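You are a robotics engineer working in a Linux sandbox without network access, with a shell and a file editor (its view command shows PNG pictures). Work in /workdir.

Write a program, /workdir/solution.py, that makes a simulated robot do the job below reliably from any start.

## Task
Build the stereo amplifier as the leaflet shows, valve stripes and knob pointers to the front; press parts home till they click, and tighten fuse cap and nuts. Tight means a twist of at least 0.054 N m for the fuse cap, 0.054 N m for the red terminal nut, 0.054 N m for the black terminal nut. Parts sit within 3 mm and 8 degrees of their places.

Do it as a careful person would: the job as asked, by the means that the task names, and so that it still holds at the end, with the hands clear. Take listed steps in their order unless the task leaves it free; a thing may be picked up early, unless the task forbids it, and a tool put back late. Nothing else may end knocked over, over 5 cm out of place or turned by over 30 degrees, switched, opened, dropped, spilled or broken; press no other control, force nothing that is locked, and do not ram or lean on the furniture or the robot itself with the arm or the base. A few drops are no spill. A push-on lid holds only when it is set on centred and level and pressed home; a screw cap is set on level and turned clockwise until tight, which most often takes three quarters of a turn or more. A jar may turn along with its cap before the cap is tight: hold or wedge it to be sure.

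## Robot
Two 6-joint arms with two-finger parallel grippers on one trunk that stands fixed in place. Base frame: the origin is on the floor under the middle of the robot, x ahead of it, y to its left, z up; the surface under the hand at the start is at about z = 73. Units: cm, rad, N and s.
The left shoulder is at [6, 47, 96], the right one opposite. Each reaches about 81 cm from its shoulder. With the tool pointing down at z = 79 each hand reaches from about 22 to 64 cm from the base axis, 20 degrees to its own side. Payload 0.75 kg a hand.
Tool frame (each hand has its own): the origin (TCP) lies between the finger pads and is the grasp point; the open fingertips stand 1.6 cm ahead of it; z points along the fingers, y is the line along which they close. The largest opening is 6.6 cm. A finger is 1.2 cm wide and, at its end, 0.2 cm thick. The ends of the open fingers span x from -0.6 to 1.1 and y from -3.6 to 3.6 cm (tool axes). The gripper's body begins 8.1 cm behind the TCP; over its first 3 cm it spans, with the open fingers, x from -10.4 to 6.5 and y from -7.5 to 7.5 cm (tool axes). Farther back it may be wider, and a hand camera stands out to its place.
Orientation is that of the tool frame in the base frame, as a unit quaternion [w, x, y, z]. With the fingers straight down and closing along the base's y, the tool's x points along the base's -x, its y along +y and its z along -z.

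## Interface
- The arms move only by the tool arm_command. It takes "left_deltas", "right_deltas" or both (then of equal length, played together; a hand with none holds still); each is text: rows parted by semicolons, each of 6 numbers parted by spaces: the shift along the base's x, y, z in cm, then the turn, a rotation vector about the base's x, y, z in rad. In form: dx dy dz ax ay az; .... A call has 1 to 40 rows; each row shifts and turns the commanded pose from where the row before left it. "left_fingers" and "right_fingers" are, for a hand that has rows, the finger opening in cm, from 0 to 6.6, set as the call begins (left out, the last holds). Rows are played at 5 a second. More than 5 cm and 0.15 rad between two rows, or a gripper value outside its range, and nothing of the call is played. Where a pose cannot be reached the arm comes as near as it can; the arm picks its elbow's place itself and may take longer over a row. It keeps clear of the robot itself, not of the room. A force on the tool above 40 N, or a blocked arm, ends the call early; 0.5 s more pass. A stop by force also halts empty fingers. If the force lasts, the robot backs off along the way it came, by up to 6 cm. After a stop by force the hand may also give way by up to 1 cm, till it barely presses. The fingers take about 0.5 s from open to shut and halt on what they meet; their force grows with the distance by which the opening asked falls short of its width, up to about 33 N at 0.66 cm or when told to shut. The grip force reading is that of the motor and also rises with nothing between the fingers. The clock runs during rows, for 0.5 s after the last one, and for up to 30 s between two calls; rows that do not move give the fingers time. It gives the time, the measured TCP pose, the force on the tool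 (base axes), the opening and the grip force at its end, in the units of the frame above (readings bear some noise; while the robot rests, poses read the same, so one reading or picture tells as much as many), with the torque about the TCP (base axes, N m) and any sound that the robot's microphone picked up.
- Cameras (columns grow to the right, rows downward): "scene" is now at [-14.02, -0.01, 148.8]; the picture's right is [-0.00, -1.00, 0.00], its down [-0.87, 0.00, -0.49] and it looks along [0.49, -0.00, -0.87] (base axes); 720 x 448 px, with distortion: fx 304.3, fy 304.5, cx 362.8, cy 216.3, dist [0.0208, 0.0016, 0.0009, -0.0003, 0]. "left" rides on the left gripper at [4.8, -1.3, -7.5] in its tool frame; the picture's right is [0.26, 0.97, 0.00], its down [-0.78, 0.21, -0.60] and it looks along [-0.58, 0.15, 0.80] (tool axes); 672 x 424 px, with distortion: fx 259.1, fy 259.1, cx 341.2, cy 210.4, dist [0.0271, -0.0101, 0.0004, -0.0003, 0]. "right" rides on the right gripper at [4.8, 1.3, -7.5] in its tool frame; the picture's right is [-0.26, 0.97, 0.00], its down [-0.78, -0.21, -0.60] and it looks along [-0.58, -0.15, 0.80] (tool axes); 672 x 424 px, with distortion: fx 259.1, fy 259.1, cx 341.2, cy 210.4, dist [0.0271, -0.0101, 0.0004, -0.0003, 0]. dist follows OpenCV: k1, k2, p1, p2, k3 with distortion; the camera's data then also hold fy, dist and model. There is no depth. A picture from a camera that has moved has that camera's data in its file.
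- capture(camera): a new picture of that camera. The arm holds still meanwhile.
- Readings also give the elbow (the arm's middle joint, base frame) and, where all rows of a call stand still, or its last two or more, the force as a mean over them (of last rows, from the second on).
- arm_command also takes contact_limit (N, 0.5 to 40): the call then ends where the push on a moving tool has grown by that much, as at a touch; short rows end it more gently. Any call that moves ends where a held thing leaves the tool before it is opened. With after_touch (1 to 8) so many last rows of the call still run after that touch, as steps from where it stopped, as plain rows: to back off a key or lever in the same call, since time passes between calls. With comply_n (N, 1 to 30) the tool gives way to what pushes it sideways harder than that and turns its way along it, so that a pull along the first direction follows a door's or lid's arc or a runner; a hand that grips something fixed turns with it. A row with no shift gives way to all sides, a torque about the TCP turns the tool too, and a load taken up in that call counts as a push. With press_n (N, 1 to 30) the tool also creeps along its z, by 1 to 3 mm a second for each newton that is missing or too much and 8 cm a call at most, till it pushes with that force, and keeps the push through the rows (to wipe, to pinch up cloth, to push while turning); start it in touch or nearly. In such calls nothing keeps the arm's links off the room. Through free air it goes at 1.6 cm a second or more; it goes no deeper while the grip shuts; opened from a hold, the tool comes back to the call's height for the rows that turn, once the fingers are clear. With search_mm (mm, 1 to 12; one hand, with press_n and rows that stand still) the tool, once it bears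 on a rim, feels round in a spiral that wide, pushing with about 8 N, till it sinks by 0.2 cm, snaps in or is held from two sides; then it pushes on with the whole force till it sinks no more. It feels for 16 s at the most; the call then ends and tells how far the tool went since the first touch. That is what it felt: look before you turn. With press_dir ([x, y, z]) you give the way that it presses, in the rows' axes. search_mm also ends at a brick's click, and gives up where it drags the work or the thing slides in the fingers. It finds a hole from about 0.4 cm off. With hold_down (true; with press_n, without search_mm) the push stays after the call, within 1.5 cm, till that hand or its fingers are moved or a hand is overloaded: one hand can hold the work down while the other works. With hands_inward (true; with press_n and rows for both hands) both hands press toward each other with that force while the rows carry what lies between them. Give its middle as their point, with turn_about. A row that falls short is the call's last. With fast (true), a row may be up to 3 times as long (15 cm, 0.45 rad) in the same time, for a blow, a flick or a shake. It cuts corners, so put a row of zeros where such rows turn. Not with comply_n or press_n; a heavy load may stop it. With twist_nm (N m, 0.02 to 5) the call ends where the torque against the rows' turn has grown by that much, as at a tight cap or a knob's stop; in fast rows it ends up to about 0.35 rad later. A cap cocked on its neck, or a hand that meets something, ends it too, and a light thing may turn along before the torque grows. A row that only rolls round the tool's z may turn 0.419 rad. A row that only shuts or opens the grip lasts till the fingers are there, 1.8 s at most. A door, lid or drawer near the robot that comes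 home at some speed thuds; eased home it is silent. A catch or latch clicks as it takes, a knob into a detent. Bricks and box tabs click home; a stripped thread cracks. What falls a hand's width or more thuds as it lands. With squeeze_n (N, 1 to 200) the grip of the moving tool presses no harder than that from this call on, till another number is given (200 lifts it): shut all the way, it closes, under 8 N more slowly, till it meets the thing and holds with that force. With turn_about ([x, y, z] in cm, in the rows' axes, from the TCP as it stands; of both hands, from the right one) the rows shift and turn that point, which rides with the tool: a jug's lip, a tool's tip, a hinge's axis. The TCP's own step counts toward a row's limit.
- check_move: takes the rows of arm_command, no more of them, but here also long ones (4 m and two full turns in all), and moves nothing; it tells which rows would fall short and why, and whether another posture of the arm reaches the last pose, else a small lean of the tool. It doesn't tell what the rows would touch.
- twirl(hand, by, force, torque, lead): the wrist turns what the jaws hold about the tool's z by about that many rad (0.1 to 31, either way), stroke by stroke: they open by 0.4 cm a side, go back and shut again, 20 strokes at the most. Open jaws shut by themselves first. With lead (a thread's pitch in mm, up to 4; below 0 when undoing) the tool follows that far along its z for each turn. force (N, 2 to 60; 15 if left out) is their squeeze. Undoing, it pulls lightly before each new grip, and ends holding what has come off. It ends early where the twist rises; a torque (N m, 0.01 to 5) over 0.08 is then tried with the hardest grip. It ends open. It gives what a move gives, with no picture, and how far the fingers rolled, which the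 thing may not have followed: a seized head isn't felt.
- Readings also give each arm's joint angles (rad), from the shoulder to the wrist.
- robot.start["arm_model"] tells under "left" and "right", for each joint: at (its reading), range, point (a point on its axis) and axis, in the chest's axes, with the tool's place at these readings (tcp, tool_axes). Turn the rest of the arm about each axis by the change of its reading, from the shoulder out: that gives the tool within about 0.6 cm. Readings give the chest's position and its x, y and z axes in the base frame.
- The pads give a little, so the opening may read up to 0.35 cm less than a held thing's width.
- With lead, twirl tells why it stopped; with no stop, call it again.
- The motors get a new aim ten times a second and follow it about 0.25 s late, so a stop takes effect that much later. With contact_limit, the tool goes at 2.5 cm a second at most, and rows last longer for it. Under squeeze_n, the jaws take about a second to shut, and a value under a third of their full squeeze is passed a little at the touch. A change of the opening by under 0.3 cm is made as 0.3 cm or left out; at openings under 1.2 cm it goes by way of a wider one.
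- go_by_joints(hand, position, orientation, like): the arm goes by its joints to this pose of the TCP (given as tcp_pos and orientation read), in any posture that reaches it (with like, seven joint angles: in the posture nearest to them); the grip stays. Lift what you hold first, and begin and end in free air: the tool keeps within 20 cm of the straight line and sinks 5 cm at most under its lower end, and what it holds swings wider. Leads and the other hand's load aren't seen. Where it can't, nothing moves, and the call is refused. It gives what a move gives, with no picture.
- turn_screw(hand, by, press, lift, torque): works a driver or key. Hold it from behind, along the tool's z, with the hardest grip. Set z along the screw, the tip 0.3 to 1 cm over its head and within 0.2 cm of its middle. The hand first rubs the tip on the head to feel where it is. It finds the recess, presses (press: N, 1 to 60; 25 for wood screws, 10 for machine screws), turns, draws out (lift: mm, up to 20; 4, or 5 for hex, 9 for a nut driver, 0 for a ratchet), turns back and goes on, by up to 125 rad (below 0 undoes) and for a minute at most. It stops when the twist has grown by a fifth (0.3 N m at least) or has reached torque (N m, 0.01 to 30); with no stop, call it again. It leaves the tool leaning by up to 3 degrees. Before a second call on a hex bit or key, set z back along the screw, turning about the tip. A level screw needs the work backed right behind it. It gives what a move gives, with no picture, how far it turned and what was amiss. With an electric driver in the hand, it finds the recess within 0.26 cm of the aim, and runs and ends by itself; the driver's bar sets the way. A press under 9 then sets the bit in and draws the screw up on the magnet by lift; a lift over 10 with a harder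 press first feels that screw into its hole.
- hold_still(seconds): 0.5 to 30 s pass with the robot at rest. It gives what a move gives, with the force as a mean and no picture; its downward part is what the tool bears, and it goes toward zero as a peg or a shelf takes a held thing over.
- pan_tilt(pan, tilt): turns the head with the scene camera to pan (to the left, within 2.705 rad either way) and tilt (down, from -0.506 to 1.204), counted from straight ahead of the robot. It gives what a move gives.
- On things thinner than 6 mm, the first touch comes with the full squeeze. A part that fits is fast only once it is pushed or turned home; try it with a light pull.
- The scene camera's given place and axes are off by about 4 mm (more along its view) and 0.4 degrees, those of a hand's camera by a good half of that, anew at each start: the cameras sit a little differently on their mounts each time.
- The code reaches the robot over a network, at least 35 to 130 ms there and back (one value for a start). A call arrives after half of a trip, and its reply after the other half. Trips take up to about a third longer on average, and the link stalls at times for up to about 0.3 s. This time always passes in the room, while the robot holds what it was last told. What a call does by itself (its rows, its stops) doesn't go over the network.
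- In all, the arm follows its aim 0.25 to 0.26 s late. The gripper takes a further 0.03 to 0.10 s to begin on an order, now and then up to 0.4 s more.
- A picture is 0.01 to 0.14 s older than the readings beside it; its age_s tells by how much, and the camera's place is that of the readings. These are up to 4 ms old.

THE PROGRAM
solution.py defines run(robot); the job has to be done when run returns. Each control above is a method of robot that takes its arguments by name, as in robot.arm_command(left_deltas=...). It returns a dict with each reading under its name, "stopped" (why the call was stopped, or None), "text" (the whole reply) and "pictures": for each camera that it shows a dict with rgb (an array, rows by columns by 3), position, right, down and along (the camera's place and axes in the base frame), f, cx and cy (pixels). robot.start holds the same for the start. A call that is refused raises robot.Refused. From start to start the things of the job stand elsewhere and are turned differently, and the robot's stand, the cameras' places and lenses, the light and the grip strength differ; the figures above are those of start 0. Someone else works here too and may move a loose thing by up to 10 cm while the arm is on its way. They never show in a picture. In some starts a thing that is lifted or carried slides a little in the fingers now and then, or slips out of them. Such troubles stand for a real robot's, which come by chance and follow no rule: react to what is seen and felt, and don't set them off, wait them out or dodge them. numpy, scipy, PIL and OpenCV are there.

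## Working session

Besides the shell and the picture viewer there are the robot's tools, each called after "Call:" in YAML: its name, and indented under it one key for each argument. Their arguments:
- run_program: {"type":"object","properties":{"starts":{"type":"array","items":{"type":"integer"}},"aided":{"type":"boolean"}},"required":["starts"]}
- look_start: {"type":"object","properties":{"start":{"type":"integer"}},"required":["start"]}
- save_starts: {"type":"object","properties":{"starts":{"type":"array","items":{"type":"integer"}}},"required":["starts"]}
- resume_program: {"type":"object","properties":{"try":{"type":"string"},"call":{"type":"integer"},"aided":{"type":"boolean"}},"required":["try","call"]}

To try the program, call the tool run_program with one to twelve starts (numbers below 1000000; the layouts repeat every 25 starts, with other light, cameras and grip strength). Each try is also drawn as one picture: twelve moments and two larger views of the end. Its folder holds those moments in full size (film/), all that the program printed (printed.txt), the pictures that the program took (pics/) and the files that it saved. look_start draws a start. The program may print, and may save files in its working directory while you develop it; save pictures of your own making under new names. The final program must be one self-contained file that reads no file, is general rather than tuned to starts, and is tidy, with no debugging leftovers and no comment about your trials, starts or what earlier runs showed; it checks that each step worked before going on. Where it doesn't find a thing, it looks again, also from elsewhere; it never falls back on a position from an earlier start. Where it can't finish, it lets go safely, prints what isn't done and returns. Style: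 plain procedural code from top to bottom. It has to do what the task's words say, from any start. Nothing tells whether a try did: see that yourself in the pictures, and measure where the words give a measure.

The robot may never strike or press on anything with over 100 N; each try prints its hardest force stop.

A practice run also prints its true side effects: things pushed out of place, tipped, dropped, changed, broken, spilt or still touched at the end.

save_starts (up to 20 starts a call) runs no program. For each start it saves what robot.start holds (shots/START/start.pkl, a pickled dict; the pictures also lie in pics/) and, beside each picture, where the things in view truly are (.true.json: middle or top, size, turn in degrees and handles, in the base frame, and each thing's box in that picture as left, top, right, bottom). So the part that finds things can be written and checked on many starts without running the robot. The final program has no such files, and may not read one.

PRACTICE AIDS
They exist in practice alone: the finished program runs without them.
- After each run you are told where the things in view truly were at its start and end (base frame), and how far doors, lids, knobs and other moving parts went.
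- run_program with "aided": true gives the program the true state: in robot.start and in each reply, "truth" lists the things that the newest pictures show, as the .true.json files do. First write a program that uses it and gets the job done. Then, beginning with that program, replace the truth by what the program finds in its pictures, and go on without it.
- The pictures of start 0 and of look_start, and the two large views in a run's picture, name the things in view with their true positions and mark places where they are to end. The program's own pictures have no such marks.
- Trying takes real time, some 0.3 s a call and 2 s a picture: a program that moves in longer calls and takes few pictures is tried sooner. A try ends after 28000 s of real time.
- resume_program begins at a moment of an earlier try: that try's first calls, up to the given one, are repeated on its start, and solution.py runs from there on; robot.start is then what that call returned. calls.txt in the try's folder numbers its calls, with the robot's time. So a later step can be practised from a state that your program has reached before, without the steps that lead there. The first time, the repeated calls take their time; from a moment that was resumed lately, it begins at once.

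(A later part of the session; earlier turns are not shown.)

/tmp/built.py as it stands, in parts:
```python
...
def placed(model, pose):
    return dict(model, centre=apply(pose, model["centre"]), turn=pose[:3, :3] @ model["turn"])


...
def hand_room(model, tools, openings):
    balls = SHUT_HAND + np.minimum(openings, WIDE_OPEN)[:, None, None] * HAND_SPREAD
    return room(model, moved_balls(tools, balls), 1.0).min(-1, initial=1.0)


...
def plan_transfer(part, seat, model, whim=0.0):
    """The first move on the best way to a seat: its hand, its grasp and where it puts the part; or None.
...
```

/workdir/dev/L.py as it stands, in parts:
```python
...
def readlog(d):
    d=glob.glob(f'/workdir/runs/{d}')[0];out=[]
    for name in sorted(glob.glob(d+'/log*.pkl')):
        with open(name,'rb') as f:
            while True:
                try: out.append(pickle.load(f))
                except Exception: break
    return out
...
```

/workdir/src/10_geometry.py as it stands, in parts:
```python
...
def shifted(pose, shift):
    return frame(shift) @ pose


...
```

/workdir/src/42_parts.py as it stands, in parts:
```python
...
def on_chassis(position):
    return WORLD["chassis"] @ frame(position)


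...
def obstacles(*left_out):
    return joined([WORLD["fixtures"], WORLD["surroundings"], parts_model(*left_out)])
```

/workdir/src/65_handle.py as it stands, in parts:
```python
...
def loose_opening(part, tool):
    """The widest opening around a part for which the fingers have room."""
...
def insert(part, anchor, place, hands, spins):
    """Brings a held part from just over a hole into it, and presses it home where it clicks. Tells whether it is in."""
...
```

```bash
cd /workdir; cat src/62_inspect.py src/42_parts.py src/40_bench.py; cat dev/e.py dev/o.sh
```

```text
# ---------------------------------------------------------------------------
# Looking at a part closely, where it rests and in the hand.
# ---------------------------------------------------------------------------

# How far a part may shift and turn in the fingers, about the tool's axes.
GRIP_SPREAD = np.array([0.25, 0.06, 0.25, 0.03, 0.12, 0.03])


def axis_points(part, shares):
    return apply(part_pose(part), np.outer(shares, Z * part["top"]))


def look_closely(part, views):
    """One more view of a resting part, from a new direction that tells which way round it is."""
    target = middle_of(part)
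    distance = 7 + part["top"] + 1.5 * part["radius"]
    eyes = eyes_around(target, (distance, distance + 5), (20, 35, 50, 70))
    ways = unit(eyes - target)
    local = ways @ part["pose"][:3, :3]
    telling = -local[:, 0] if part["name"].endswith("valve") else np.abs(local[:, 2])
    costs = (0.2 * np.linalg.norm(eyes - target, axis=1) - 2.5 * np.minimum(telling, 0.8)
             - 4 * share_seen(obstacles(part), axis_points(part, (0.1, 0.5, 1)), eyes))
    for view in views:
        costs += 3 * np.exp(-np.sum((ways - unit(view["pose"][:3, 3] - target)) ** 2, 1) / 0.4)
    for hand in sorted(SIDE, key=lambda hand: np.linalg.norm(shoulder(hand) - target)):
        make_way(hand)
        if look_from(hand, target, eyes, costs):
            return [take_view(hand)]
    return []


def neighbours(part):
    """The loose parts near a part, the nearest first."""
    distances = [(np.linalg.norm(middle_of(other) - middle_of(part)), k) for k, other in enumerate(WORLD["parts"])
                 if other is not part and not other["fitted"]]
    return [WORLD["parts"][k] for distance, k in sorted(distances) if distance < 10]


def refit(part, views, spread):
    """The pose and the match of a resting part that may have moved a little."""
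    return fit_pose(part["model"], views, joined([WORLD["fixtures"], parts_model(part)]), part["pose"],
                    frame(middle_of(part)), spread)


def inspect(part):
    """Finds out just how a part and its neighbours rest. Tells whether it is about where it was thought to be."""
    views, least = look_closely(part, []), 0.35
    for round_ in range(4 if views else 0):
        views += look_closely(part, views)
        guess = hole_at(part, part["pose"])
        if round_ == 0 and guess is None:
            maps = [tint_map(view) for view in views]
            strike_off(maps, parts_model(part))
            guess = likeliest_pose(part, maps, ground_grid(0.5, middle_of(part), 2))
            least = least if guess is None else 0.22
        fits = [resting_pose(part, pose, views) for pose in (guess, part["pose"]) if pose is not None]
        pose, match, margin = fits[-1] if fits[-1][1] > fits[0][1] + 0.03 * part["fast"] else fits[0]
        log("inspect", part, pose, views, match, margin)
        if match < least:
            return False
        part.update(pose=pose, margin=margin)
        if margin > 15:
            break
    for other in neighbours(part) if views else []:
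        pose, match = refit(other, views, 0.5 * RESTING_SPREAD)
        if match > 0.5:
            other["pose"] = pose
    return bool(views)


def watch(part):
    """Has the free hand look at a held part's foot, across the other's line of sight. Tells whether it can."""
    hand, target = part["hand"], part_pose(part)[:3, 3]
    balls = moved_balls(true_tool(hand), SHUT_HAND + ARMS[hand]["opening"] * HAND_SPREAD)
    model = joined([obstacles(part)] + [solid(BALL, ball[:3], [ball[3]] * 3, SHINY) for ball in balls])
    eyes = eyes_around(target, (11, 14, 18, 23), (12, 22, 35, 50))
    own = unit((true_tool(hand) @ camera_mount(hand))[:3, 3] - target)
    points = np.vstack([axis_points(part, (0, 0.25, 0.5)), target + part["radius"] * np.array([X, Y, -X, -Y])])
    costs = (0.2 * np.linalg.norm(eyes - target, axis=1) + 2 * (unit(eyes - target) @ own) ** 2
             - 6 * share_seen(model, points, eyes))
    return look_from(OTHER[hand], target + 0.2 * part["top"] * Z, eyes, costs)


def measure_in_hand(part, views):
    """Fits a held part's pose to views taken where the hand now is. Where the fit is poor, the part may have
    swung or slid far in the fingers. Tells whether the views show it about as well as earlier ones did."""
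    tool = true_tool(part["hand"])
    pivot, others = tool @ frame(pinch_point(part)), joined([WORLD["fixtures"], parts_model(part)])
    near = [(0, 0, 0.4, 0), (0, 0, 1, 0.02), (-0.3, 0, 1, 0.07), (0.3, 0, 1, 0.07)]
    far = [(pitch, slide * part["top"], 1, 0.15) for pitch in (-0.9, -0.6, -0.3, 0, 0.3, 0.6, 0.9)
           for slide in (-0.15, 0, 0.15)]
    fits = [(0.25, part_pose(part))]
    for guesses in (near, far):
        for pitch, slide, share, doubt in guesses:
            guess = stepped(part_pose(part) @ frame(slide * Z), pivot, np.r_[0, 0, 0, pitch * Y])
            pose, match = fit_pose(part["model"], views, others, guess, pivot, share * GRIP_SPREAD)
            fits.append((match - doubt, pose))
        match, pose = max(fits, key=lambda fit: fit[0])
        if match > 0.42:
            break
    log("held", part, pose, views, match)
    part.update(pose=inverse(tool) @ pose, match=max(match, part["match"]))
    return match > 0.5 * part["match"]
# ---------------------------------------------------------------------------
# The parts. A part's origin is the middle of the face that it is seated on; as
# fitted, its z points up and its stripe or pointer faces -x.
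# ---------------------------------------------------------------------------

BLUE, CREAM, GREEN, IRON = (50, 80, 165), (240, 225, 190), (40, 150, 55), (85, 85, 92)
EBONY, GOLD, CHALK = (60, 50, 48), (200, 160, 60), (300, 300, 300)


def kind(solids, radius, grips, rise, proud, fastening="click", symmetry=24):
    """Its radius and the heights to grip it at, the best first; how high over its seat it meets the rim,
    and how high it stands there before it is fastened; and its number of like ways round."""
    model = joined(solids)
    foot, top = height_span(model)
    return {"model": model, "radius": radius, "grips": grips, "rise": rise, "proud": proud, "fastening": fastening,
            "symmetry": symmetry, "foot": foot, "top": top}


def rod(low, high, radius, colour, **more):
    return cylinder(0, 0, low, high, radius, colour, **more)


def nut(colour):
    return kind([rod(0.33, 1.58, 0.88, colour), rod(0, 0.33, 0.6, colour), rod(-0.005, 1.585, 0.24, HOLE)],
                0.88, (1.05,), 1.05, 0.6, "screw")


def valve(bulb, dome, plate, mica, base, **handling):
    """A valve, from the profiles of its glass, the heights and size of its plate, and its base."""
    return kind([lathed(bulb, GLASS, weight=0.5), lathed(bulb[-1:] + dome, SHINY), box(0, 0, *plate, IRON, weight=0.5)]
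                + [rod(z, z + 0.03, mica, SHINY, weight=0.5) for z in (plate[0] - 0.03, plate[1])] + base,
                symmetry=1, **handling)


def octal_base(colour):
    return [rod(0, 1.95, 1.53, colour), box(-1.57, 0, 0.16, 1.93, 0.02, 0.44, WHITE),
            rod(-1.35, 0, 0.95, SHINY, weight=0)]


KINDS = {
    "cartridge fuse": kind([rod(0.63, 2.56, 0.29, GLASS), rod(0, 0.63, 0.3, SHINY), rod(2.56, 3.19, 0.3, SHINY)],
                           0.3, (2.75,), 1.65, 0.4, "loose"),
    "pilot lamp jewel": kind([rod(0, 0.87, 0.89, SHINY), rod(-0.63, 0, 0.47, SHINY),
                              lathed([(0.87, 0.75), (1.32, 0.56), (1.51, 0.1)], GREEN)],
                             0.89, (0.68,), 0.63, 0.2),
    "fuse cap": kind([rod(0, 2.48, 0.97, BLACK), rod(-0.005, 0.1, 0.6, HOLE)],
                     0.97, (1.6, 1.0, 2.0), 0.7, 0.35, "screw"),
    "black terminal nut": nut(BLACK),
    "red terminal nut": nut(RED),
    "pointer knob": kind([lathed([(0, 1.43), (1.92, 1.37), (2.09, 1.23)], CREAM),
                          box(-0.73, 0, 2.09, 2.11, 1.32, 0.26, BLACK)], 1.43, (1.3,), 1.4, 0.2, symmetry=1),
    "output transformer": kind([box(0, 0, 0, 5.06, 5.12, 5.12, IRON, fillet=0.3), box(0, 0, 5.06, 5.08, 0.6, 4, GOLD)]
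                               + [cylinder(0, y, -1.05, 0, 0.17, BRASS) for y in (-1.5, 1.5)],
                               2.56, (2.7, 3.8, 1.5), 1.05, 0.27, symmetry=2),
    "smoothing capacitor": kind([rod(0, 5.78, 1.46, BLUE, fillet=0.15), rod(5.78, 5.8, 1.2, WHITE)],
                                1.46, (4.0, 2.8, 4.9, 1.4), 1.15, 0.1),
    "valve shield": kind([rod(0, 6.27, 1.38, SHINY), rod(-0.005, 0.1, 1.25, BLACK), rod(6.2, 6.275, 0.56, HOLE)],
                         1.38, (4.4, 3.1, 5.4, 1.5), 5.9, 0.2),
    "small driver valve": valve([(0, 1.04), (4.1, 1.04)], [(4.62, 0.74), (4.93, 0.2)], (0.73, 3.3, 0.59, 1.27), 0.81,
                                [box(-1.05, 0, 0.15, 1.95, 0.02, 0.43, CHALK, weight=0.6),
                                 rod(-0.65, 0, 0.6, SHINY, weight=0)],
                                radius=1.04, grips=(1.4, 2.4, 3.5), rise=0.65, proud=0.33),
    "output valve": valve([(1.95, 1.46), (6.8, 1.46)], [(7.62, 1.2), (7.92, 0.5)], (2.82, 5.95, 1.0, 1.73), 1.2,
                          octal_base(EBONY), radius=1.46, grips=(4.6, 6.0), rise=1.35, proud=0.2),
    "rectifier valve": valve([(1.95, 1.4), (4.84, 1.93), (5.93, 1.99), (7.6, 1.61)], [(8.63, 1.07), (9.12, 0.23)],
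                             (2.95, 6.55, 1.0, 1.78), 1.18, octal_base(BROWN),
                             radius=1.97, grips=(5.4,), rise=1.35, proud=0.2),
}

# The leaflet's steps: each part and its seat on the chassis.
STEPS = [("cartridge fuse", (-6.4, 0, 0.1)),
         ("fuse cap", (-6.4, 0, 1.05)), ("pilot lamp jewel", (-4.2, -15, 0.75)),
         ("red terminal nut", (-1.8, 15, 0.7)), ("black terminal nut", (-6.4, 15, 0.7)),
         ("pointer knob", (-6, -9.8, 0.2)), ("pointer knob", (-6, 9.8, 0.2)),
         ("output transformer", (7, -13.3, 1.15)), ("output transformer", (7, 13.3, 1.15)),
         ("smoothing capacitor", (7, -7, 0.05)), ("smoothing capacitor", (7, 7, 0.05)),
         ("small driver valve", (-2.6, 5.3, 0.92)), ("small driver valve", (-2.6, -5.3, 0.92)),
         ("valve shield", (-2.6, 5.3, 0.05)), ("valve shield", (-2.6, -5.3, 0.05)),
         ("output valve", (0, -10.5, 1.45)), ("rectifier valve", (0, 0, 1.45)), ("output valve", (0, 10.5, 1.45))]

# How far a part may be off its seat sideways, upward and by angle, and the twist in N m that is taken for tight.
ALLOWED = np.array([0.3, 0.3, np.radians(8)])
TIGHT = 0.08

# The holes of the racks: where a part that stands in one has its origin.
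RACK_HOLES = [("output valve", (7.3, 39, -3.65)), ("output valve", (7.3, 31.5, -3.65)),
              ("rectifier valve", (7.3, 24, -3.65)),
              ("small driver valve", (7.3, -23, -4.04)), ("small driver valve", (7.3, -29.5, -4.04)),
              ("cartridge fuse", (7.3, -35.5, MAT_LEVEL)), ("pilot lamp jewel", (7.3, -40.5, -4.04))]


def on_bench(position, turn=None):
    return WORLD["bench"] @ frame(position, turn)


def on_chassis(position):
    return WORLD["chassis"] @ frame(position)


def hole_at(part, pose):
    """The hole of a rack or the seat that a part would stand in at a pose, or None."""
    holes = [on_bench(hole) for name, hole in RACK_HOLES if name == part["name"]]
    holes += [on_chassis(seat) for name, seat in STEPS if name == part["name"]]
    return next((hole for hole in holes if pose[2, 2] > 0.9 and np.linalg.norm((hole - pose)[:3, 3]) < 1), None)


def vacant(hole, *left_out):
    return room(parts_model(*left_out), np.r_[hole[:3, 3] + Z, 1][None], 1)[0] > 0


def rim_height(part, pose):
    return 0 if hole_at(part, pose) is None else part["rise"]


def place_chassis(pose):
    """Notes where the chassis stands; what is fitted goes along with it."""
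    for part in WORLD["parts"]:
        if part["fitted"]:
            part["pose"] = pose @ inverse(WORLD["chassis"]) @ part["pose"]
    WORLD["chassis"] = pose
    WORLD["fixtures"] = joined([placed(chassis_model(), pose), placed(bench_model(), WORLD["bench"])])


def new_part(name, pose):
    return dict(KINDS[name], name=name, pose=pose, hand=None, fast=False, fitted=False)


def part_pose(part):
    """Where a part is. The pose of a held part is kept in its hand's tool frame."""
    return true_tool(part["hand"]) @ part["pose"] if part["hand"] else part["pose"]


def middle_of(part, pose=None):
    return apply(part_pose(part) if pose is None else pose, Z * part["top"] / 2)


def parts_model(*left_out):
    return joined([chosen(WORLD["fixtures"], slice(0))]
                  + [placed(part["model"], part_pose(part)) for part in WORLD["parts"]
                     if not any(part is other for other in left_out)])


def obstacles(*left_out):
    return joined([WORLD["fixtures"], WORLD["surroundings"], parts_model(*left_out)])
# ---------------------------------------------------------------------------
# The chassis and what stands fixed around it. The origin is on the chassis' top
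# plate under the middle valve socket, and its front faces -x.
# ---------------------------------------------------------------------------

PANEL, WHITE, BLACK, HOLE = (150, 165, 155), (245, 240, 230), (62, 62, 66), (15, 12, 10)
RED, BRASS, BROWN, WOOD = (200, 65, 65), (225, 185, 70), (115, 75, 65), (235, 185, 135)
MAT, TABLE, STEEL = (105, 145, 180), (195, 198, 192), (215, 212, 210)
MAT_LEVEL, TABLE_LEVEL = -5.2, -6.2
MAT_X, MAT_Y = (-18.56, 14.15), (-43.78, 43.78)
TABLE_HEIGHT = 73.0
# The x and z of the front edge of the deck that the arms stand on, in the base frame.
DECK_EDGE = np.array([18.0, 83.1])


def chassis_model():
    solids = [box(0.8, 0, MAT_LEVEL, 0, 19.9, 33.94, PANEL, fillet=0.25, weight=0.1),
              box(6.9, 0, 0, 6.2, 6.0, 6.8, BLACK, weight=0),
              cylinder(-6.4, 0, 0, 1.05, 0.94, BLACK),
              cylinder(-6.4, 0, 1.05, 1.75, 0.57, BRASS),
              cylinder(-6.4, 0, 1.75, 1.76, 0.35, HOLE),
              cylinder(-4.2, -15, 0, 0.75, 1.0, STEEL, weight=0.5),
              cylinder(-4.2, -15, 0.75, 0.76, 0.5, (100, 110, 100))]
    for y in (-10.5, 0, 10.5):
        solids += [cylinder(0, y, 0, 1.45, 1.69, WHITE), box(-2.15, y, 0, 0.01, 0.92, 0.43, WHITE)]
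        solids += [cylinder(0.88 * np.cos(a), y + 0.88 * np.sin(a), 1.45, 1.46, 0.13, BLACK, weight=0.5)
                   for a in (np.arange(8) + 0.5) * np.pi / 4]
    for side in (-1, 1):
        solids += [cylinder(-2.6, 5.3 * side, 0.05, 0.92, 1.18, WHITE),
                   cylinder(-2.6, 5.3 * side, 0, 0.05, 1.52, WHITE, weight=0.5),
                   box(-4.55, 5.3 * side, 0, 0.01, 0.92, 0.43, WHITE),
                   cylinder(-5.93, 9.8 * side, 0.2, 1.56, 0.24, BRASS, weight=0.1),
                   cylinder(-6.0, 9.8 * side, 0, 0.15, 0.55, STEEL, weight=0),
                   cylinder(7, 7 * side, 0, 1.15, 1.79, (190, 188, 185), weight=0.3),
                   cylinder(7, 7 * side, 1.15, 1.16, 1.51, (110, 120, 110), weight=0.3),
                   box(7, 13.3 * side, 0, 1.15, 5.15, 5.15, BROWN)]
        solids += [cylinder(7, 13.3 * side + y, 1.15, 1.16, 0.36, BRASS, weight=0.5) for y in (-1.5, 1.5)]
        solids += [cylinder(x, 16.3 * side, 0, 0.05, 0.25, WHITE, weight=0.1) for x in (-8.5, 10.1)]
    for x, colour in ((-6.4, BLACK), (-1.8, RED)):
        solids += [cylinder(x, 15, 0, 0.7, 0.89, colour), cylinder(x, 15, 0.7, 1.75, 0.23, BRASS, weight=0.5)]
    return joined(solids)


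def bench_model():
    middle, depth, width = np.mean(MAT_X), np.ptp(MAT_X), np.ptp(MAT_Y)
    solids = [box(middle, 0, MAT_LEVEL - 0.02, MAT_LEVEL, depth, width, MAT),
              box(middle, 0, TABLE_LEVEL, MAT_LEVEL - 0.02, depth, width, (170, 150, 120), weight=0),
              box(16.3, 0, TABLE_LEVEL - 3, TABLE_LEVEL, 79.6, 124, TABLE, weight=0),
              box(-17.45, 34, MAT_LEVEL, MAT_LEVEL + 0.01, 1.1, 16, WHITE, weight=0),
              box(7.3, 31.47, MAT_LEVEL, -3.65, 5.0, 20.94, WOOD),
              box(7.3, -31.48, MAT_LEVEL, -4.04, 4.0, 21.96, WOOD)]
    solids += [box(-1.7, 37.5 * side, MAT_LEVEL, -3.9, 5.4, 5.4, WOOD, weight=0.3) for side in (-1, 1)]
    return joined(solids)


def surroundings_model():
    """What the arms keep clear of besides the bench: the leaflet, the wall, the bin, the shelves, their own deck."""
    leaflet = placed(box(0.5, 22.7, 0, 31, 1.5, 44, SHINY), frame((23.6, 0, TABLE_LEVEL), rot(0.365 * Y)))
    room_around = joined([leaflet, box(0, 71.5, -30, 90, 200, 20, SHINY), box(56, 0, -30, 90, 42, 200, SHINY),
                          box(43, -97, -30, 90, 60, 60, SHINY)])
    feet = [cylinder(*shoulder(hand)[:2], 83, 92, 9.5, SHINY) for hand in SIDE]
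    deck = box(DECK_EDGE[0] - 30, 0, 70, DECK_EDGE[1], 60, 122, SHINY)
    return joined([placed(room_around, WORLD["bench"]), deck] + feet)


def unseen_model():
    """The space that parts may take up while it isn't known where they are."""
    return placed(joined([box(0, 0, -30, MAT_LEVEL + 6.3, 50, 116, SHINY), box(7.3, 31.5, -30, 5.6, 5, 20, SHINY),
                          box(0.8, 0, -30, 3.5, 20, 34, SHINY)]), WORLD["bench"])
from x import *
from t import *
import traceback
def start_no(): return int(os.getcwd().split('start')[-1].split('_')[0])
def f1(a,n=1): return '['+' '.join(('%.'+str(n)+'f')%v for v in np.ravel(a))+']'
def log(tag,*a):
    R=WORLD['robot']
    if tag in ('inspect','held','before'):
        part,pose,views=a[:3];d=difference(pose,part_pose(part))
        R.note('fit',dict(tag=tag,name=part['name'],pose=pose,guess=part_pose(part),views=[v['n'] for v in views],match=a[3],index=[p is part for p in WORLD['parts']].index(True)))
        print(' ',R.n,tag,[v['n'] for v in views],f1([v['match'] for v in views],2),'d',f1(d[:3]*10),f1(np.degrees(d[3:]),0),f1(a[3:],2),*([where(part,pose),truth_line(dict(part,pose=pose))] if tag=='inspect' else []))
    elif tag in ('sink','push','hover','feel'):
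        h,p,goal,f=a;T=true_tool(h)
        print('   ',R.n,tag,f1((apply(T,p)-apply(goal,p))*10),f1(np.degrees(difference(T,goal)[3:])),'%.0f'%f,'F',f1(ARMS[h]['force'],0))
    elif tag=='stroke':
        h,p,goal,r,k=a;T=true_tool(h)
        print('   ',R.n,tag,k,f1((apply(T,p)-apply(goal,p))*10),'tq',r[h+'_torque'],'F',f1(ARMS[h]['force'],0),ARMS[h]['opening'])
    elif tag=='candidate': print('      cand',a[0]['name'],where(a[0],a[1]),f1(a[2:],2))
    elif tag=='search':
        R.note('survey',[v['n'] for v in a[0]]);names=[n for n,_ in STEPS]
        for p in WORLD['parts']: names.remove(p['name'])
        print(' ',R.n,'SEARCH',len(a[0]),'views reach',a[1],'missing',names)
    elif tag=='plan': m=a[0];print(' ',R.n,'plan',m['hand'],'pitch %.0f'%pitch_of(m['grasp']),'h %.1f'%apply(m['grasp'],FINGERTIP)[2],'w',m['width'],'to '+f1(apply(inverse(WORLD['bench']),m['place'][:3,3])))
    elif tag=='seated': print(' ',R.n,'SEATED',a[0]['fast'],f1(a[1]*(10,10,57.3)),truth_line(a[0]))
    else: print(' ',R.n,tag,*[f1(x,2) if isinstance(x,np.ndarray) else '%.2f'%x if isinstance(x,float) else x for x in a])
L.log=log
def yaw_of(pose): return np.degrees(wrap(np.arctan2(pose[1,0],pose[0,0])-np.pi/2))
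def where(part,pose): return f1(apply(inverse(WORLD['bench']),middle_of(part,pose)))+' t%.0f'%np.degrees(np.arccos(np.clip(pose[2,2],-1,1)))+(' y%.0f'%yaw_of(pose) if part['symmetry']<=2 else '')
def truth_line(part):
    R=WORLD['robot'];c=[x for x in R.truth or [] if x['name']==part['name']]
    if not c: return ''
    b=WORLD['bench'][:3,3];o=min([np.array(v) for v in ((38.4,10,79.2),(48.4,0,79.2),(53.4,0,79.2))],key=lambda v:np.linalg.norm(v-b))
    t=min(c,key=lambda x:np.linalg.norm(x['centre']-o-middle_of(part)+b));return f"TRUE {f1(t['centre']-o)} yaw {t['yaw']} tilt {t['tilt']}"
_carry=L.carry_out
def carry(name,seat):
    R=WORLD['robot'];print('==',name,seat[1],R.n,'t',R.t,'cpu %.0f'%time.process_time())
    if ONLY and STEPS.index((name,seat)) not in ONLY: return True
    R.note('state',dict(WORLD={k:v for k,v in WORLD.items() if k!='robot'},ARMS=ARMS,step=STEPS.index((name,seat))))
    try:
        if not _carry(name,seat): print('  STEP FAILED')
    except Exception:
        traceback.print_exc(file=sys.stdout)
        for h in SIDE:
            if ARMS[h]['load']: let_go(ARMS[h]['load'],h)
    return not os.path.exists('/workdir/STOP')
L.carry_out=carry
ONLY=[]
def run(robot):
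    sys.stdout=open('out.txt','w',1);R=Rec(robot);L.run(R);print('END',R.n,'t',R.t,'cpu %.0f'%time.process_time())
#!/bin/bash
# o.sh run from to : the log between two call numbers
awk -v a=$2 -v b=$3 '{n=$1; gsub(/[][]/,"",n); if (n ~ /^[0-9]+$/) c=n+0; if (c>=a && c<=b) print}' /workdir/runs/$1/out.txt | grep -Ev "${4:- sink | cand }" | sed -E 's/; the commanded pose is now the measured one//; s/\(the readings are from after the stop\)//; s/tool went since the first touch//; s/it sank and bears again, or is held from two sides/sank/' | cut -c1-170
```

```bash
cd /workdir; dev/o.sh 029_start11 940 1010 ' cand ' | head -70; nproc; free -g
```

```text
  942 held [941, 942] [0.37 0.47] d [-0.0 -0.0 0.0] [-0 -0 0] [0.55]
  942 misfit [0.06 0.34 0.01] True True False
    943 push [-0.2 0.5 2.3] [-0.1 0.2 -0.0] 8 F [-4 -1 8]
    944 push [-0.2 0.5 2.0] [0.1 0.3 -0.2] 16 F [-1 1 16]
   [945] ['heard: snap']
    945 push [0.6 1.4 0.2] [1.3 -0.4 -0.3] 22 F [14 4 21]
  948 held [947, 948] [0.38 0.48] d [-0.2 -0.5 0.5] [-1 0 0] [0.56]
  948 misfit [0.05 0.17 0.00] False True True
  959 inspect [957, 959] [0.68 0.62] d [0.0 -0.2 -0.3] [-0 1 -1] [0.73 48.83] [7.0 -13.3 3.8] t1 y-91 TRUE [7.0 -13.2 3.3] yaw -91.0 tilt 0
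  959 SEATED True [0.3 1.5 1.0] TRUE [7.0 -13.2 3.3] yaw -91.0 tilt 0
== output transformer 13.3 959 t 1829.0 cpu 68
  964 inspect [962, 964] [0.63 0.52] d [11.4 48.9 2.1] [149 -31 -93] [0.79 26.02] [-20.3 36.3 -2.9] t93 y-104 TRUE [-20.2 36.9 -2.9] yaw 180.0 tilt 93
  964 plan left pitch -45 h 2.2 w 5.12 to [7.0 13.3 1.2]
  967 before [967] [0.74] d [0.4 -0.6 0.3] [0 -0 -1] [0.80]
   [969] MOVED output transformer [33.2, 36.9, 76.3] 93 -> [33.0, 37.1, 76.3] 90
    969 hover [0.8 0.5 34.3] [0.5 0.2 0.1] 21 F [-9 5 22]
   [971] MOVED output transformer [33.0, 37.1, 76.3] 90 -> [33.2, 36.9, 76.3] 93
  977 inspect [975, 977] [0.71 0.20] d [0.3 0.6 -0.1] [-42 -174 -11] [0.75 31.60] [-20.3 36.3 -2.9] t94 y75 TRUE [-20.2 36.9 -2.9] yaw 180.0 tilt 93
  977 plan left pitch -45 h 2.2 w 5.12 to [7.0 13.3 1.2]
  979 before [979] [0.76] d [-0.6 -0.6 0.3] [0 -0 1] [0.80]
   [981] MOVED output transformer [33.2, 36.9, 76.3] 93 -> [33.0, 37.1, 76.3] 90
    981 hover [-2.2 1.4 33.2] [0.6 0.3 -1.3] 15 F [-8 7 16]
   [982] MOVED output transformer [33.0, 37.1, 76.3] 90 -> [33.2, 36.8, 76.3] 93
  988 inspect [986, 988] [0.70 0.18] d [0.5 0.4 -0.5] [0 0 -1] [0.75 30.34] [-20.3 36.3 -3.0] t94 y75 TRUE [-20.2 36.8 -2.9] yaw 180.0 tilt 93
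  988 plan left pitch -45 h 2.2 w 5.12 to [7.0 13.3 1.2]
  990 before [990] [0.78] d [-0.6 -0.4 0.3] [0 -0 1] [0.80]
   [992] MOVED output transformer [33.2, 36.8, 76.3] 93 -> [33.0, 37.1, 76.3] 90
    992 hover [-0.5 1.6 33.3] [0.8 0.8 -0.7] 20 F [-10 7 21]
   [993] MOVED output transformer [33.0, 37.1, 76.3] 90 -> [33.2, 36.8, 76.3] 93
  999 inspect [997, 999] [0.67 0.19] d [0.5 0.8 -0.1] [-0 -0 -1] [0.74 30.53] [-20.3 36.3 -2.9] t93 y75 TRUE [-20.2 36.8 -2.9] yaw 180.0 tilt 93
  999 plan left pitch -45 h 2.2 w 5.12 to [7.0 13.3 1.2]
  1001 before [1001] [0.75] d [-0.5 -1.1 0.3] [0 0 1] [0.81]
   [1003] MOVED output transformer [33.2, 36.8, 76.3] 93 -> [33.0, 37.1, 76.3] 90
    1003 hover [-0.8 1.2 34.1] [0.2 -0.2 -1.2] 18 F [-5 -0 18]
   [1005] MOVED output transformer [33.0, 37.1, 76.3] 90 -> [33.2, 36.8, 76.3] 93
2
               total        used        free      shared  buff/cache   available
Mem:               3           0           2           0           0           3
Swap:              0           0           0
```

```bash
cd /workdir; cat dev/L.py dev/x.py dev/cl.py; cat dev/t.py | head -40; ls runs/029_start11 | head -20; cat runs/029_start11/printed.txt | tail -20
```

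```text
import glob,pickle,sys,os,time
for _f in sorted(glob.glob('/workdir/src/[0-8]*.py')): exec(compile(open(_f).read(),_f,'exec'))
np.set_printoptions(precision=3,suppress=True,linewidth=170)
def rpose(r,h):
    q=r[h+'_orientation']
    return frame(r[h+'_tcp_pos'],Rotation.from_quat([q[1],q[2],q[3],q[0]]).as_matrix())
def rq(r,h): return np.delete(r[h+'_joint angles'],2)
def cpose(c):
    u,_,v=np.linalg.svd(np.column_stack([c['right'],c['down'],c['along']])); return frame(c['position'],u@v)
def grid(im,x0,y0,sc,step=50):
    im=cv2.resize(im,None,fx=sc,fy=sc,interpolation=cv2.INTER_CUBIC)
    for x in range(0,800,step):
        u=int((x-x0+.5)*sc); cv2.line(im,(u,0),(u,8),(0,255,255),1); cv2.putText(im,str(x),(u+2,18),0,.4,(0,255,255))
        for y in range(0,500,step): cv2.drawMarker(im,(u,int((y-y0+.5)*sc)),(0,255,255),0,4)
    for y in range(0,500,step):
        v=int((y-y0+.5)*sc); cv2.putText(im,str(y),(2,v+4),0,.4,(0,255,255))
    return im
def fq(r,h):
    q0=rq(r,h);q=q0.copy()
    T,P,A=arm_chain(h,q);J=np.c_[np.cross(A,T[:3,3]-P),A].T;Je=(np.cross(A,P[2]-P)*(np.arange(6)<2)[:,None]).T
    w=1/np.repeat([.004,.0006,.0005,.0005,.004],3)
    b=np.r_[difference(rpose(r,h),T),np.zeros(6),r[h+'_elbow']-P[2]];M=np.vstack([J,np.eye(6),Je])
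    d=np.linalg.lstsq(M*w[:,None],b*w,rcond=None)[0]
    return q+d
exec(open('/workdir/dev/old.py').read())
def readlog(d):
    d=glob.glob(f'/workdir/runs/{d}')[0];out=[]
    for name in sorted(glob.glob(d+'/log*.pkl')):
        with open(name,'rb') as f:
            while True:
                try: out.append(pickle.load(f))
                except Exception: break
    return out
def pic(e):
    p=list(e[3]['pictures'].values())[0];return dict(p,rgb=cv2.imdecode(p['rgb'],1))
def tri(pairs):
    A=np.zeros((3,3));b=np.zeros(3)
    for v,p in pairs:
        d=unit(rays(v,p));M=np.eye(3)-np.outer(d,d);A+=M;b+=M@v['pose'][:3,3]
    return np.linalg.solve(A,b)
def draw(v,points,sc=2,col=(255,0,255),im=None):
    if im is None: im=cv2.resize(v['image'].clip(0,255).astype('uint8')[:,:,::-1],None,fx=sc,fy=sc,interpolation=cv2.INTER_CUBIC)
    for p in project(v,points): cv2.circle(im,tuple(((p+.5)*sc*16-8).astype(int)),12,col,-1,cv2.LINE_AA,4)
    return im
def montage(ims,cols,out='/tmp/m.png'):
    H=max(i.shape[0] for i in ims);W=max(i.shape[1] for i in ims)
    ims=[cv2.copyMakeBorder(np.ascontiguousarray(i),0,H-i.shape[0],0,W-i.shape[1],0) for i in ims]
    cols=min(cols,len(ims))
    while len(ims)%cols: ims.append(ims[0]*0)
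    cv2.imwrite(out,np.vstack([np.hstack(ims[i:i+cols]) for i in range(0,len(ims),cols)]))
def restore(d):
    WORLD['bench']=d['bench'];WORLD['parts']=[];WORLD['unseen']=[];WORLD['dice']=np.random.default_rng(0);place_chassis(d.get('chassis',d['bench']));WORLD['surroundings']=surroundings_model()
    for h in SIDE: ARMS[h]=dict({'local error':np.eye(4)},load=None,**d['arms'][h])
    WORLD['parts']=[dict(new_part(n,p),hand=h,fitted=f) for n,p,h,f in d['parts']]
    for p in WORLD['parts']:
        if p['hand']: ARMS[p['hand']]['load']=p
def views_of(run,want=None):
    """{call number: view}; restores the world of the last one"""
    log=readlog(run);out={}
    for a,e in zip(log,log[1:]):
        if e[1]=='v' and (want is None or e[0] in want):
            v=make_view(pic(a));d=e[2];restore(d);h=d['hand']
            v.update(hand=h,pose=camera_slopes(h,ARMS[h]['q'])[0]);mark_robot(v)
            v.update(pose=d['pose'],match=d['match'],state=d,n=e[0],truth=a[3].get('truth'),q=ARMS[h]['q']);out[e[0]]=v
    return out
def crop(v,c,r,size=300,points=None,gain=1,label=None,up=Z):
    """an upright, centred crop of radius r cm round the point c"""
    eye=v['pose'][:3,3];z=unit(c-eye);x=unit(np.cross(z,up));d=np.linalg.norm(c-eye)
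    w=dict(pose=frame(eye,np.c_[x,np.cross(z,x),z]),f=np.ones(2)*size/2/r*d,centre=np.ones(2)*(size-1)/2)
    g=np.mgrid[:size,:size].T.astype(float);m=project(v,eye+10*rays(w,g)).astype('f4')
    im=cv2.remap(v['image'],m,None,cv2.INTER_CUBIC).clip(0,255)
    im=np.ascontiguousarray((255*(im/255)**(1/gain)).astype('uint8')[:,:,::-1])
    for P,col in zip(points or [],((255,0,255),(0,255,0),(0,255,255))):
        for p in project(w,P): cv2.circle(im,tuple((p*16).astype(int)),8,col,-1,cv2.LINE_AA,4)
    cv2.putText(im,str(v.get('n','') if label is None else label),(2,12),0,.4,(0,255,255));return im
def closeups(name):
    C=[c for c in pickle.load(open('/tmp/close.pkl','rb')) if any(n in c['name'] for n in name.split('|'))]
    for c in C:
        for v in c['views']: v['image']=v['image'].astype('f4')
    return C
import os
os.environ['OMP_NUM_THREADS']='1';os.environ['OPENBLAS_NUM_THREADS']='1'
import L
from L import *
cv2.setNumThreads(1)
DOWN=np.diag([-1.,1,-1])
def rv(*a): return rot(np.radians(a))
class Rec:
    """records every call; pictures are kept as PNG bytes"""
    def __init__(s,robot):
        s.robot=robot; s.start=robot.start; s.Refused=robot.Refused; s.n=0; s.f=open('log.pkl','wb'); s.k=0; s.put('start',{},robot.start); s.truth=robot.start.get('truth'); s.all_truth=[]
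    def put(s,name,k,r):
        r=dict(r); r['pictures']={c:dict(p,rgb=cv2.imencode('.png',p['rgb'],[16,1])[1]) for c,p in r.get('pictures',{}).items()}
        if s.f.tell()>25e6: s.k+=1;s.f=open('log%02d.pkl'%s.k,'wb')
        pickle.dump((s.n,name,k,r),s.f); s.f.flush()
    def note(s,name,data): pickle.dump((s.n,name,data,{}),s.f); s.f.flush()
    def __getattr__(s,name):
        def f(**k):
            r=getattr(s.robot,name)(**k); s.n+=1; s.put(name,k,r); s.last=r; s.t=r.get('t') or s.__dict__.get('t',0)
            if r.get('truth'):
                s.truth=r['truth'];seen=s.__dict__.setdefault('seen',[])
                held=[a['load']['name'] for a in ARMS.values() if a.get('load')]
                for t in r['truth']:
                    if 'centre' not in t: continue
                    o=[x for x in seen if x['name']==t['name'] and math.dist(x['centre'],t['centre'])<2.5]
                    if t['name'] in held: seen[:]=[x for x in seen if x['name']!=t['name']]
                    elif not o: seen.append(dict(t))
                    elif math.dist(o[0]['centre'],t['centre'])>.22 or abs((o[0].get('tilt') or 0)-(t.get('tilt') or 0))>3:
                        print(f'   [{s.n}] MOVED',t['name'],o[0]['centre'],o[0].get('tilt'),'->',t['centre'],t.get('tilt'));o[0].update(t)
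            x=[l for l in r['text'].split('\n') if not l.startswith(('left_','right_','t:','chest','head','left joints','right joints','taken','stops so far'))]
            if x: print(f'   [{s.n}]',x)
            return r
        return f
_take=L.take_view
def take_view(h):
    v=_take(h);R=WORLD['robot'];v['n']=R.n
    R.note('v',dict(pose=v['pose'],hand=h,match=v['match'],bench=WORLD['bench'],chassis=WORLD['chassis'],arms={k:{x:a[x] for x in ('q','opening','errors','stated mount','local error')} for k,a in ARMS.items()},
        parts=[(p['name'],p['pose'],p['hand'],p['fitted']) for p in WORLD['parts']]))
    return v
L.take_view=take_view
"""cl.py run lo hi hand: the calls in short"""
from L import *
run,lo,hi,h=sys.argv[1],int(sys.argv[2]),int(sys.argv[3]),sys.argv[4]
for n,name,k,r in readlog(run):
    if lo<=n<=hi and h+'_tcp_pos' in r:
        d=[x for x in k if x.endswith('deltas')];rows=np.array([[float(v) for v in x.split()] for x in k[d[0]].split(';')]) if d else None
        print(n,name[:3],d[0][0] if d else k.get('camera',''),'%d %s'%(len(rows),rows.sum(0).round(2)) if d else '',{a:b for a,b in k.items() if a not in d and a!='camera'} or '',r[h+'_tcp_pos'],'F',np.round(r[h+'_force']),'T',r[h+'_torque'],r[h+'_opening'],'STOP' if r['stopped'] else '')
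"""worlds from the truth files"""
from L import *
import json
def stand(s):
    t=truth_of(s);f=[x for x in t if x['name']=='cartridge fuse'][0]['centre'];return np.array([f[0]-7.3,f[1]+35.5,79.2])
def truth_of(s):
    t={}
    for f in glob.glob(f'/workdir/shots/{s}/pics/*.true.json'):
        for x in json.load(open(f))['things']: t[(x['name'],tuple(x['centre']))]=x
    return list(t.values())
def true_pose(x,flip=0):
    k=KINDS[x['name']];R=rot(np.radians(x['yaw']+90)*Z)
    if x['tilt']>5: R=rot(np.radians(x['yaw']+90+180*flip)*Z)@rot(np.radians(x['tilt'] if x['name']!='output transformer' or x['tilt']<40 else 90)*Y)
    return frame(x['centre'],R)@frame(-Z*(k['top']+k['foot'])/2)
def set_bench(c):
    WORLD['bench']=frame(c);place_chassis(WORLD['bench']);WORLD['surroundings']=surroundings_model()
def world(s,flip=0):
    import types
    set_up_arms(types.SimpleNamespace(start=pickle.load(open(f'/workdir/shots/{s}/start.pkl','rb'))))
    set_bench(stand(s));WORLD['parts']=[new_part(x['name'],true_pose(x,flip)) for x in truth_of(s)]
def pitch_of(g): return np.degrees(np.arctan2(g[2,0],-g[2,2]))
if __name__=='__main__':
  for s in map(int,sys.argv[1:]):
    world(s,s%2);o=[];t=time.time()
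    for name,seat in STEPS:
        c=[(plan_transfer(p,on_bench(seat)),p) for p in WORLD['parts'] if p['name']==name and not p['fitted']]
        if not c: continue
        pl,p=min(c,key=lambda a:a[0]['cost'] if a[0] else 1e9);w=name.split()[-1][:5]+(':%.0f'%pl['cost'] if pl else ':NONE')
        for i in range(5):
            if not pl: break
            w+=' %s%.0f'%(pl['hand'][0].upper(),pitch_of(pl['grasp']));p['pose']=pl['place']
            if pl['last']: break
            pl=plan_transfer(p,on_bench(seat))
        p.update(pose=on_bench(seat),fitted=True);o.append(w)
    print(s,stand(s)[0],'%.0fs'%(time.time()-t),' | '.join(o))
calls.txt
film
film.png
log.pkl
log01.pkl
log02.pkl
log03.pkl
log04.pkl
log05.pkl
log06.pkl
log07.pkl
out.txt
pics
printed.txt
solution.py
```

```bash
cd /workdir; dev/o.sh 029_start11 1560 1640 ' cand ' | head -50; grep -n "^==" runs/029_start11/out.txt | tail -8
```

```text
  1563 inspect [1561, 1563] [0.57 0.73] d [-0.6 3.0 -0.7] [-1 6 -5] [0.52 3.55] [-2.7 -5.2 3.5] t3 y90 TRUE [-2.6 -5.2 3.1] yaw -90.0 tilt 1
  1565 inspect [1561, 1563, 1565] [0.57 0.73 0.55] d [0.6 -2.2 -0.3] [-3 -1 2] [0.52 8.92] [-2.6 -5.3 3.5] t0 y92 TRUE [-2.6 -5.2 3.1] yaw -90.0 tilt 1
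  1567 inspect [1561, 1563, 1565, 1567] [0.57 0.73 0.55 0.47] d [0.1 -0.5 -0.0] [-2 1 178] [0.51 4.17] [-2.6 -5.3 3.4] t1 y-91 TRUE [-2.6 -5.2 3.1] yaw -90.0 tilt 1
  1569 inspect [1561, 1563, 1565, 1567, 1569] [0.57 0.73 0.55 0.47 0.56] d [-0.1 0.4 0.0] [0 0 1] [0.53 10.93] [-2.6 -5.3 3.5] t0 y-90 TRUE [-2.6 -5.2 3.1] yaw -90.0 tilt
  1569 SEATED True [0.3 0.7 0.5] TRUE [-2.6 -5.2 3.1] yaw -90.0 tilt 1
== valve shield 5.3 1569 t 2917.2 cpu 138
  1573 inspect [1571, 1573] [0.62 0.55] d [-0.2 0.4 0.3] [-0 -0 -0] [0.70 27.95] [-11.1 -8.2 -3.8] t90 TRUE [-11.1 -8.1 -3.8] yaw 0.0 tilt 90
  1573 plan left pitch 68 h 4.2 w 2.76 to [-2.6 5.3 0.0]
  1576 before [1576] [0.57] d [-0.0 -0.2 -0.1] [-0 0 0] [0.83]
    1582 hover [-2.2 -2.1 20.4] [-0.3 -0.0 -0.7] 8 F [-3 -4 8]
  1593 inspect [1591, 1593] [0.59 0.55] d [-1.0 1.2 -1.2] [-2 -180 -1] [0.71 28.73] [-11.2 -8.1 -3.9] t89 TRUE [-11.2 -8.1 -3.8] yaw -1.0 tilt 90
  1593 plan right pitch -90 h 4.4 w 2.76 to [-13.9 -34.3 -3.8]
  1595 before [1595] [0.47] d [0.0 -0.8 0.3] [0 -0 0] [0.81]
    1599 hover [-0.2 2.2 17.0] [0.7 -0.3 0.1] 11 F [-5 1 11]
  1609 inspect [1607, 1609] [0.51 0.52] d [0.7 0.5 -0.3] [4 180 2] [0.66 28.95] [-11.1 -8.1 -3.9] t90 TRUE [-11.1 -8.1 -3.8] yaw -2.0 tilt 90
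  1609 plan right pitch -90 h 4.4 w 2.76 to [-13.9 -34.3 -3.8]
  1611 before [1611] [0.47] d [0.1 -0.4 0.3] [-0 0 0] [0.83]
    1613 hover [0.5 0.3 34.0] [0.8 -0.1 -0.3] 13 F [-7 -3 13]
  1621 inspect [1619, 1621] [0.51 0.53] d [-0.2 0.3 -0.2] [-0 0 -0] [0.66 26.37] [-11.1 -8.1 -3.9] t90 TRUE [-11.1 -8.1 -3.8] yaw -2.0 tilt 90
  1621 plan right pitch -90 h 4.4 w 2.76 to [-13.9 -34.3 -3.8]
  1623 before [1623] [0.47] d [0.0 -0.4 0.3] [0 -0 0] [0.81]
    1625 hover [0.6 -0.2 33.8] [0.7 -0.0 -0.7] 16 F [-9 -4 15]
  1632 inspect [1630, 1632] [0.56 0.52] d [0.1 0.4 -0.1] [0 -0 -0] [0.66 27.31] [-11.0 -8.1 -3.9] t90 TRUE [-11.1 -8.1 -3.8] yaw -2.0 tilt 90
  1632 plan right pitch -90 h 4.4 w 2.76 to [-13.9 -34.3 -3.8]
  1634 before [1634] [0.46] d [-0.1 -0.3 0.2] [-0 0 0] [0.83]
    1636 hover [0.5 0.8 33.5] [0.5 -0.2 -0.5] 14 F [-8 -5 14]
716:== smoothing capacitor 7 1197 t 2317.6 cpu 93
745:== small driver valve 5.3 1258 t 2408.8 cpu 97
823:== small driver valve -5.3 1463 t 2735.7 cpu 119
864:== valve shield 5.3 1569 t 2917.2 cpu 138
959:== valve shield -5.3 1751 t 3307.6 cpu 168
1056:== output valve -10.5 1913 t 3658.2 cpu 198
1090:== rectifier valve 0 1990 t 3769.1 cpu 204
1122:== output valve 10.5 2065 t 3882.3 cpu 213
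```

```bash
cd /workdir; cat dev/st.py; cat dev/pt.py; cat dev/sub.py
```

```text
# statistics from out.txt files: st.py 'glob'
import sys,glob,re,collections,numpy as np
S=collections.defaultdict(list);nums=lambda s:[float(x) for x in re.findall(r'-?[\d.]+|inf',s)]
for f in sorted(sum((glob.glob(f'/workdir/runs/{g}/out.txt') for g in sys.argv[1:]),[])):
    name='';push=[];snap=False
    for l in open(f):
        if l.startswith('=='): name=re.match(r'== ([a-z ]+)',l)[1].strip();push=[]
        b=re.findall(r'\[([^\]]*)\]',l)
        if ' held [' in l: S['held',name].append(nums(b[-1])[0]);push=[]
        if ' before [' in l: S['before',name].append(nums(b[-1])[0])
        if ' inspect [' in l: S['inspect',name].append(nums(b[4])[0])
        if ' push [' in l: push.append((np.hypot(*nums(b[0])[:2]),nums(b[0])[2],nums(l.split(']')[2])[0]))
        if 'snap' in l and push: S['side before snap',name].append(max(p[0] for p in push));S['z before snap',name].append(push[-1][1]);S['F before snap',name].append(push[-1][2])
for k in sorted(S): v=np.sort(S[k]);print(k[0][:8].ljust(8),k[1][:18].ljust(18),len(v),v[:5].round(2),'med %.2f'%np.median(v),v[-3:].round(2))
"""the planner on the cached layouts"""
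import os;os.environ['OMP_NUM_THREADS']='1';os.environ['OPENBLAS_NUM_THREADS']='1'
from t import *
def short(n): return {'output valve':'outv','rectifier valve':'rect','small driver valve':'smallv','red terminal nut':'red','black terminal nut':'black'}.get(n,n.split()[-1][:5])
def load(s):
    st,P=pickle.load(open(f'cache/pw{s}.pkl','rb'));restore(st);WORLD['parts']=[new_part(*p) for p in P]
    for h in SIDE: ARMS[h]['local error']=np.eye(4)
if __name__=='__main__':
  for s in map(int,sys.argv[1:]):
    load(s);o=[];t=time.time();n=0
    for name,seat in STEPS:
        c=[(plan_transfer(p,on_bench(seat),obstacles(p)),p) for p in sorted(WORLD['parts'],key=lambda p:np.linalg.norm(middle_of(p)-on_bench(seat)[:3,3])) if p['name']==name and not p['fitted']][:1 if 'transf' in name else 2]
        if not c: continue
        pl,p=min(c,key=lambda a:a[0]['cost'] if a[0] else 1e9);cost=pl['cost'] if pl else 99;w=short(name)+(':%.0f'%cost if pl else ':NONE%s%s'%(apply(inverse(WORLD['bench']),middle_of(p))[:2].round(),'(alone ok)' if plan_transfer(p,on_bench(seat),obstacles(*[q for q in WORLD['parts'] if not q['fitted']])) else ''))
        for i in range(5):
            if not pl: break
            n+=1;w+=' %s%s'%(pl['hand'][0].upper(),'%.0f'%pitch_of(pl['grasp']) if pl['width']==2*p['radius'] else 'end');p['pose']=pl['place']
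            if pl['last']: break
            pl=plan_transfer(p,on_bench(seat),obstacles(p))
            if not pl: w+=' LOST';cost=99
        p.update(pose=on_bench(seat),fitted=True)
        if cost>11: o.append(w)
    print(s,stand(s)[0].round(),'%.0fs'%(time.time()-t),n,' | '.join(o),flush=True)
def sub(f,a,b,n=1):
    f='/workdir/src/'+f if '/' not in f else f
    import glob;f=glob.glob(f+'*')[0]
    s=open(f).read();assert a in s,(f,a);open(f,'w').write(s.replace(a,b) if n==0 else s.replace(a,b,n))
def fn(f,name,text):
    """replaces a whole function"""
    import glob,re;f=glob.glob('/workdir/src/'+f+'*')[0];s=open(f).read()
    i=s.index('def '+name+'(');m=re.search(r'\n\n\n\S',s[i:]);j=i+m.start()+3 if m else len(s)
    open(f,'w').write((s[:i]+(text.strip('\n')+'\n\n\n' if text else '')+s[j:]).rstrip('\n')+'\n')
```

```bash
cd /workdir/dev; cat > ld.py <<'E'
"""load(run, step): the program's world at the beginning of a step"""
from t import *
import types
def load(run,step):
    for e in readlog(run):
        if e[1]=='state' and e[2]['step']==step:
            WORLD.clear();WORLD.update(e[2]['WORLD']);ARMS.update(e[2]['ARMS']);return e[0]
def fits(run): return [(e[0],e[2]) for e in readlog(run) if e[1]=='fit']
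E
cat > /tmp/a.py <<'E'
import sys;sys.path.insert(0,'/workdir/dev')
from ld import *
lg=readlog('029_start11')
F=[(e[0],e[2]) for e in lg if e[1]=='fit']
S={e[2]['step']:e[2] for e in lg if e[1]=='state'}
pickle.dump((F,S),open('/tmp/s11.pkl','wb'))
for step,n in ((8,964),(13,1573),(13,1609)):
    WORLD.clear();WORLD.update(S[step]['WORLD']);ARMS.update(S[step]['ARMS'])
    f=[d for k,d in F if k==n][0];p=WORLD['parts'][f['index']];p['pose']=f['pose']
    m=plan_transfer(p,on_chassis(STEPS[step][1]),obstacles(p));g=p['pose']@m['grasp']
    p['width']=m['width'];o=loose_opening(p,g)
    print(step,m['hand'],'y',g[:3,1],'z',g[:3,2],'open',o)
    hs=np.arange(0,5,.5)
    y=g[:3,1];way=(Z-y*y[2])/(1-y[2]**2)
    for w in (Z,way):
      for mod in (obstacles(p),placed(p['model'],p['pose'])):
        print('  ',hand_room(mod,np.array([shifted(g,h*w) for h in hs]),np.full(len(hs),o)).round(2))
E
python /tmp/a.py
```

```text
8 left y [ 0.944 -0.227  0.238] z [ 0.329  0.69  -0.645] open 6.6
   [1. 1. 1. 1. 1. 1. 1. 1. 1. 1.]
   [ 0.72  0.6   0.48  0.36  0.25  0.13  0.01 -0.02  0.47  0.95]
   [1. 1. 1. 1. 1. 1. 1. 1. 1. 1.]
   [0.72 0.72 0.72 0.72 0.72 0.72 0.72 0.77 1.   1.  ]
13 left y [0.866 0.001 0.5  ] z [ 0.463 -0.378 -0.802] open 3.36
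   [-0.04  0.05  0.05  0.06  0.06  0.06  0.07  0.09  0.51  1.  ]
   [ 0.3   0.04 -0.18 -0.23 -0.09  0.2   0.57  0.98  1.    1.  ]
   [-0.04  0.33  0.62  0.92  1.    1.    1.    1.    1.    1.  ]
   [0.3  0.28 0.38 0.63 0.99 1.   1.   1.   1.   1.  ]
13 right y [-0.866  0.03  -0.5  ] z [ 0.5   -0.008 -0.866] open 3.36
   [-0.03  0.02  0.02  0.02  0.02  0.02  0.02  0.06  0.52  1.  ]
   [ 0.31  0.03 -0.16 -0.17  0.    0.3   0.68  1.    1.    1.  ]
   [-0.03  0.31  0.6   0.88  1.    1.    1.    1.    1.    1.  ]
   [0.31 0.29 0.41 0.69 1.   1.   1.   1.   1.   1.  ]
```

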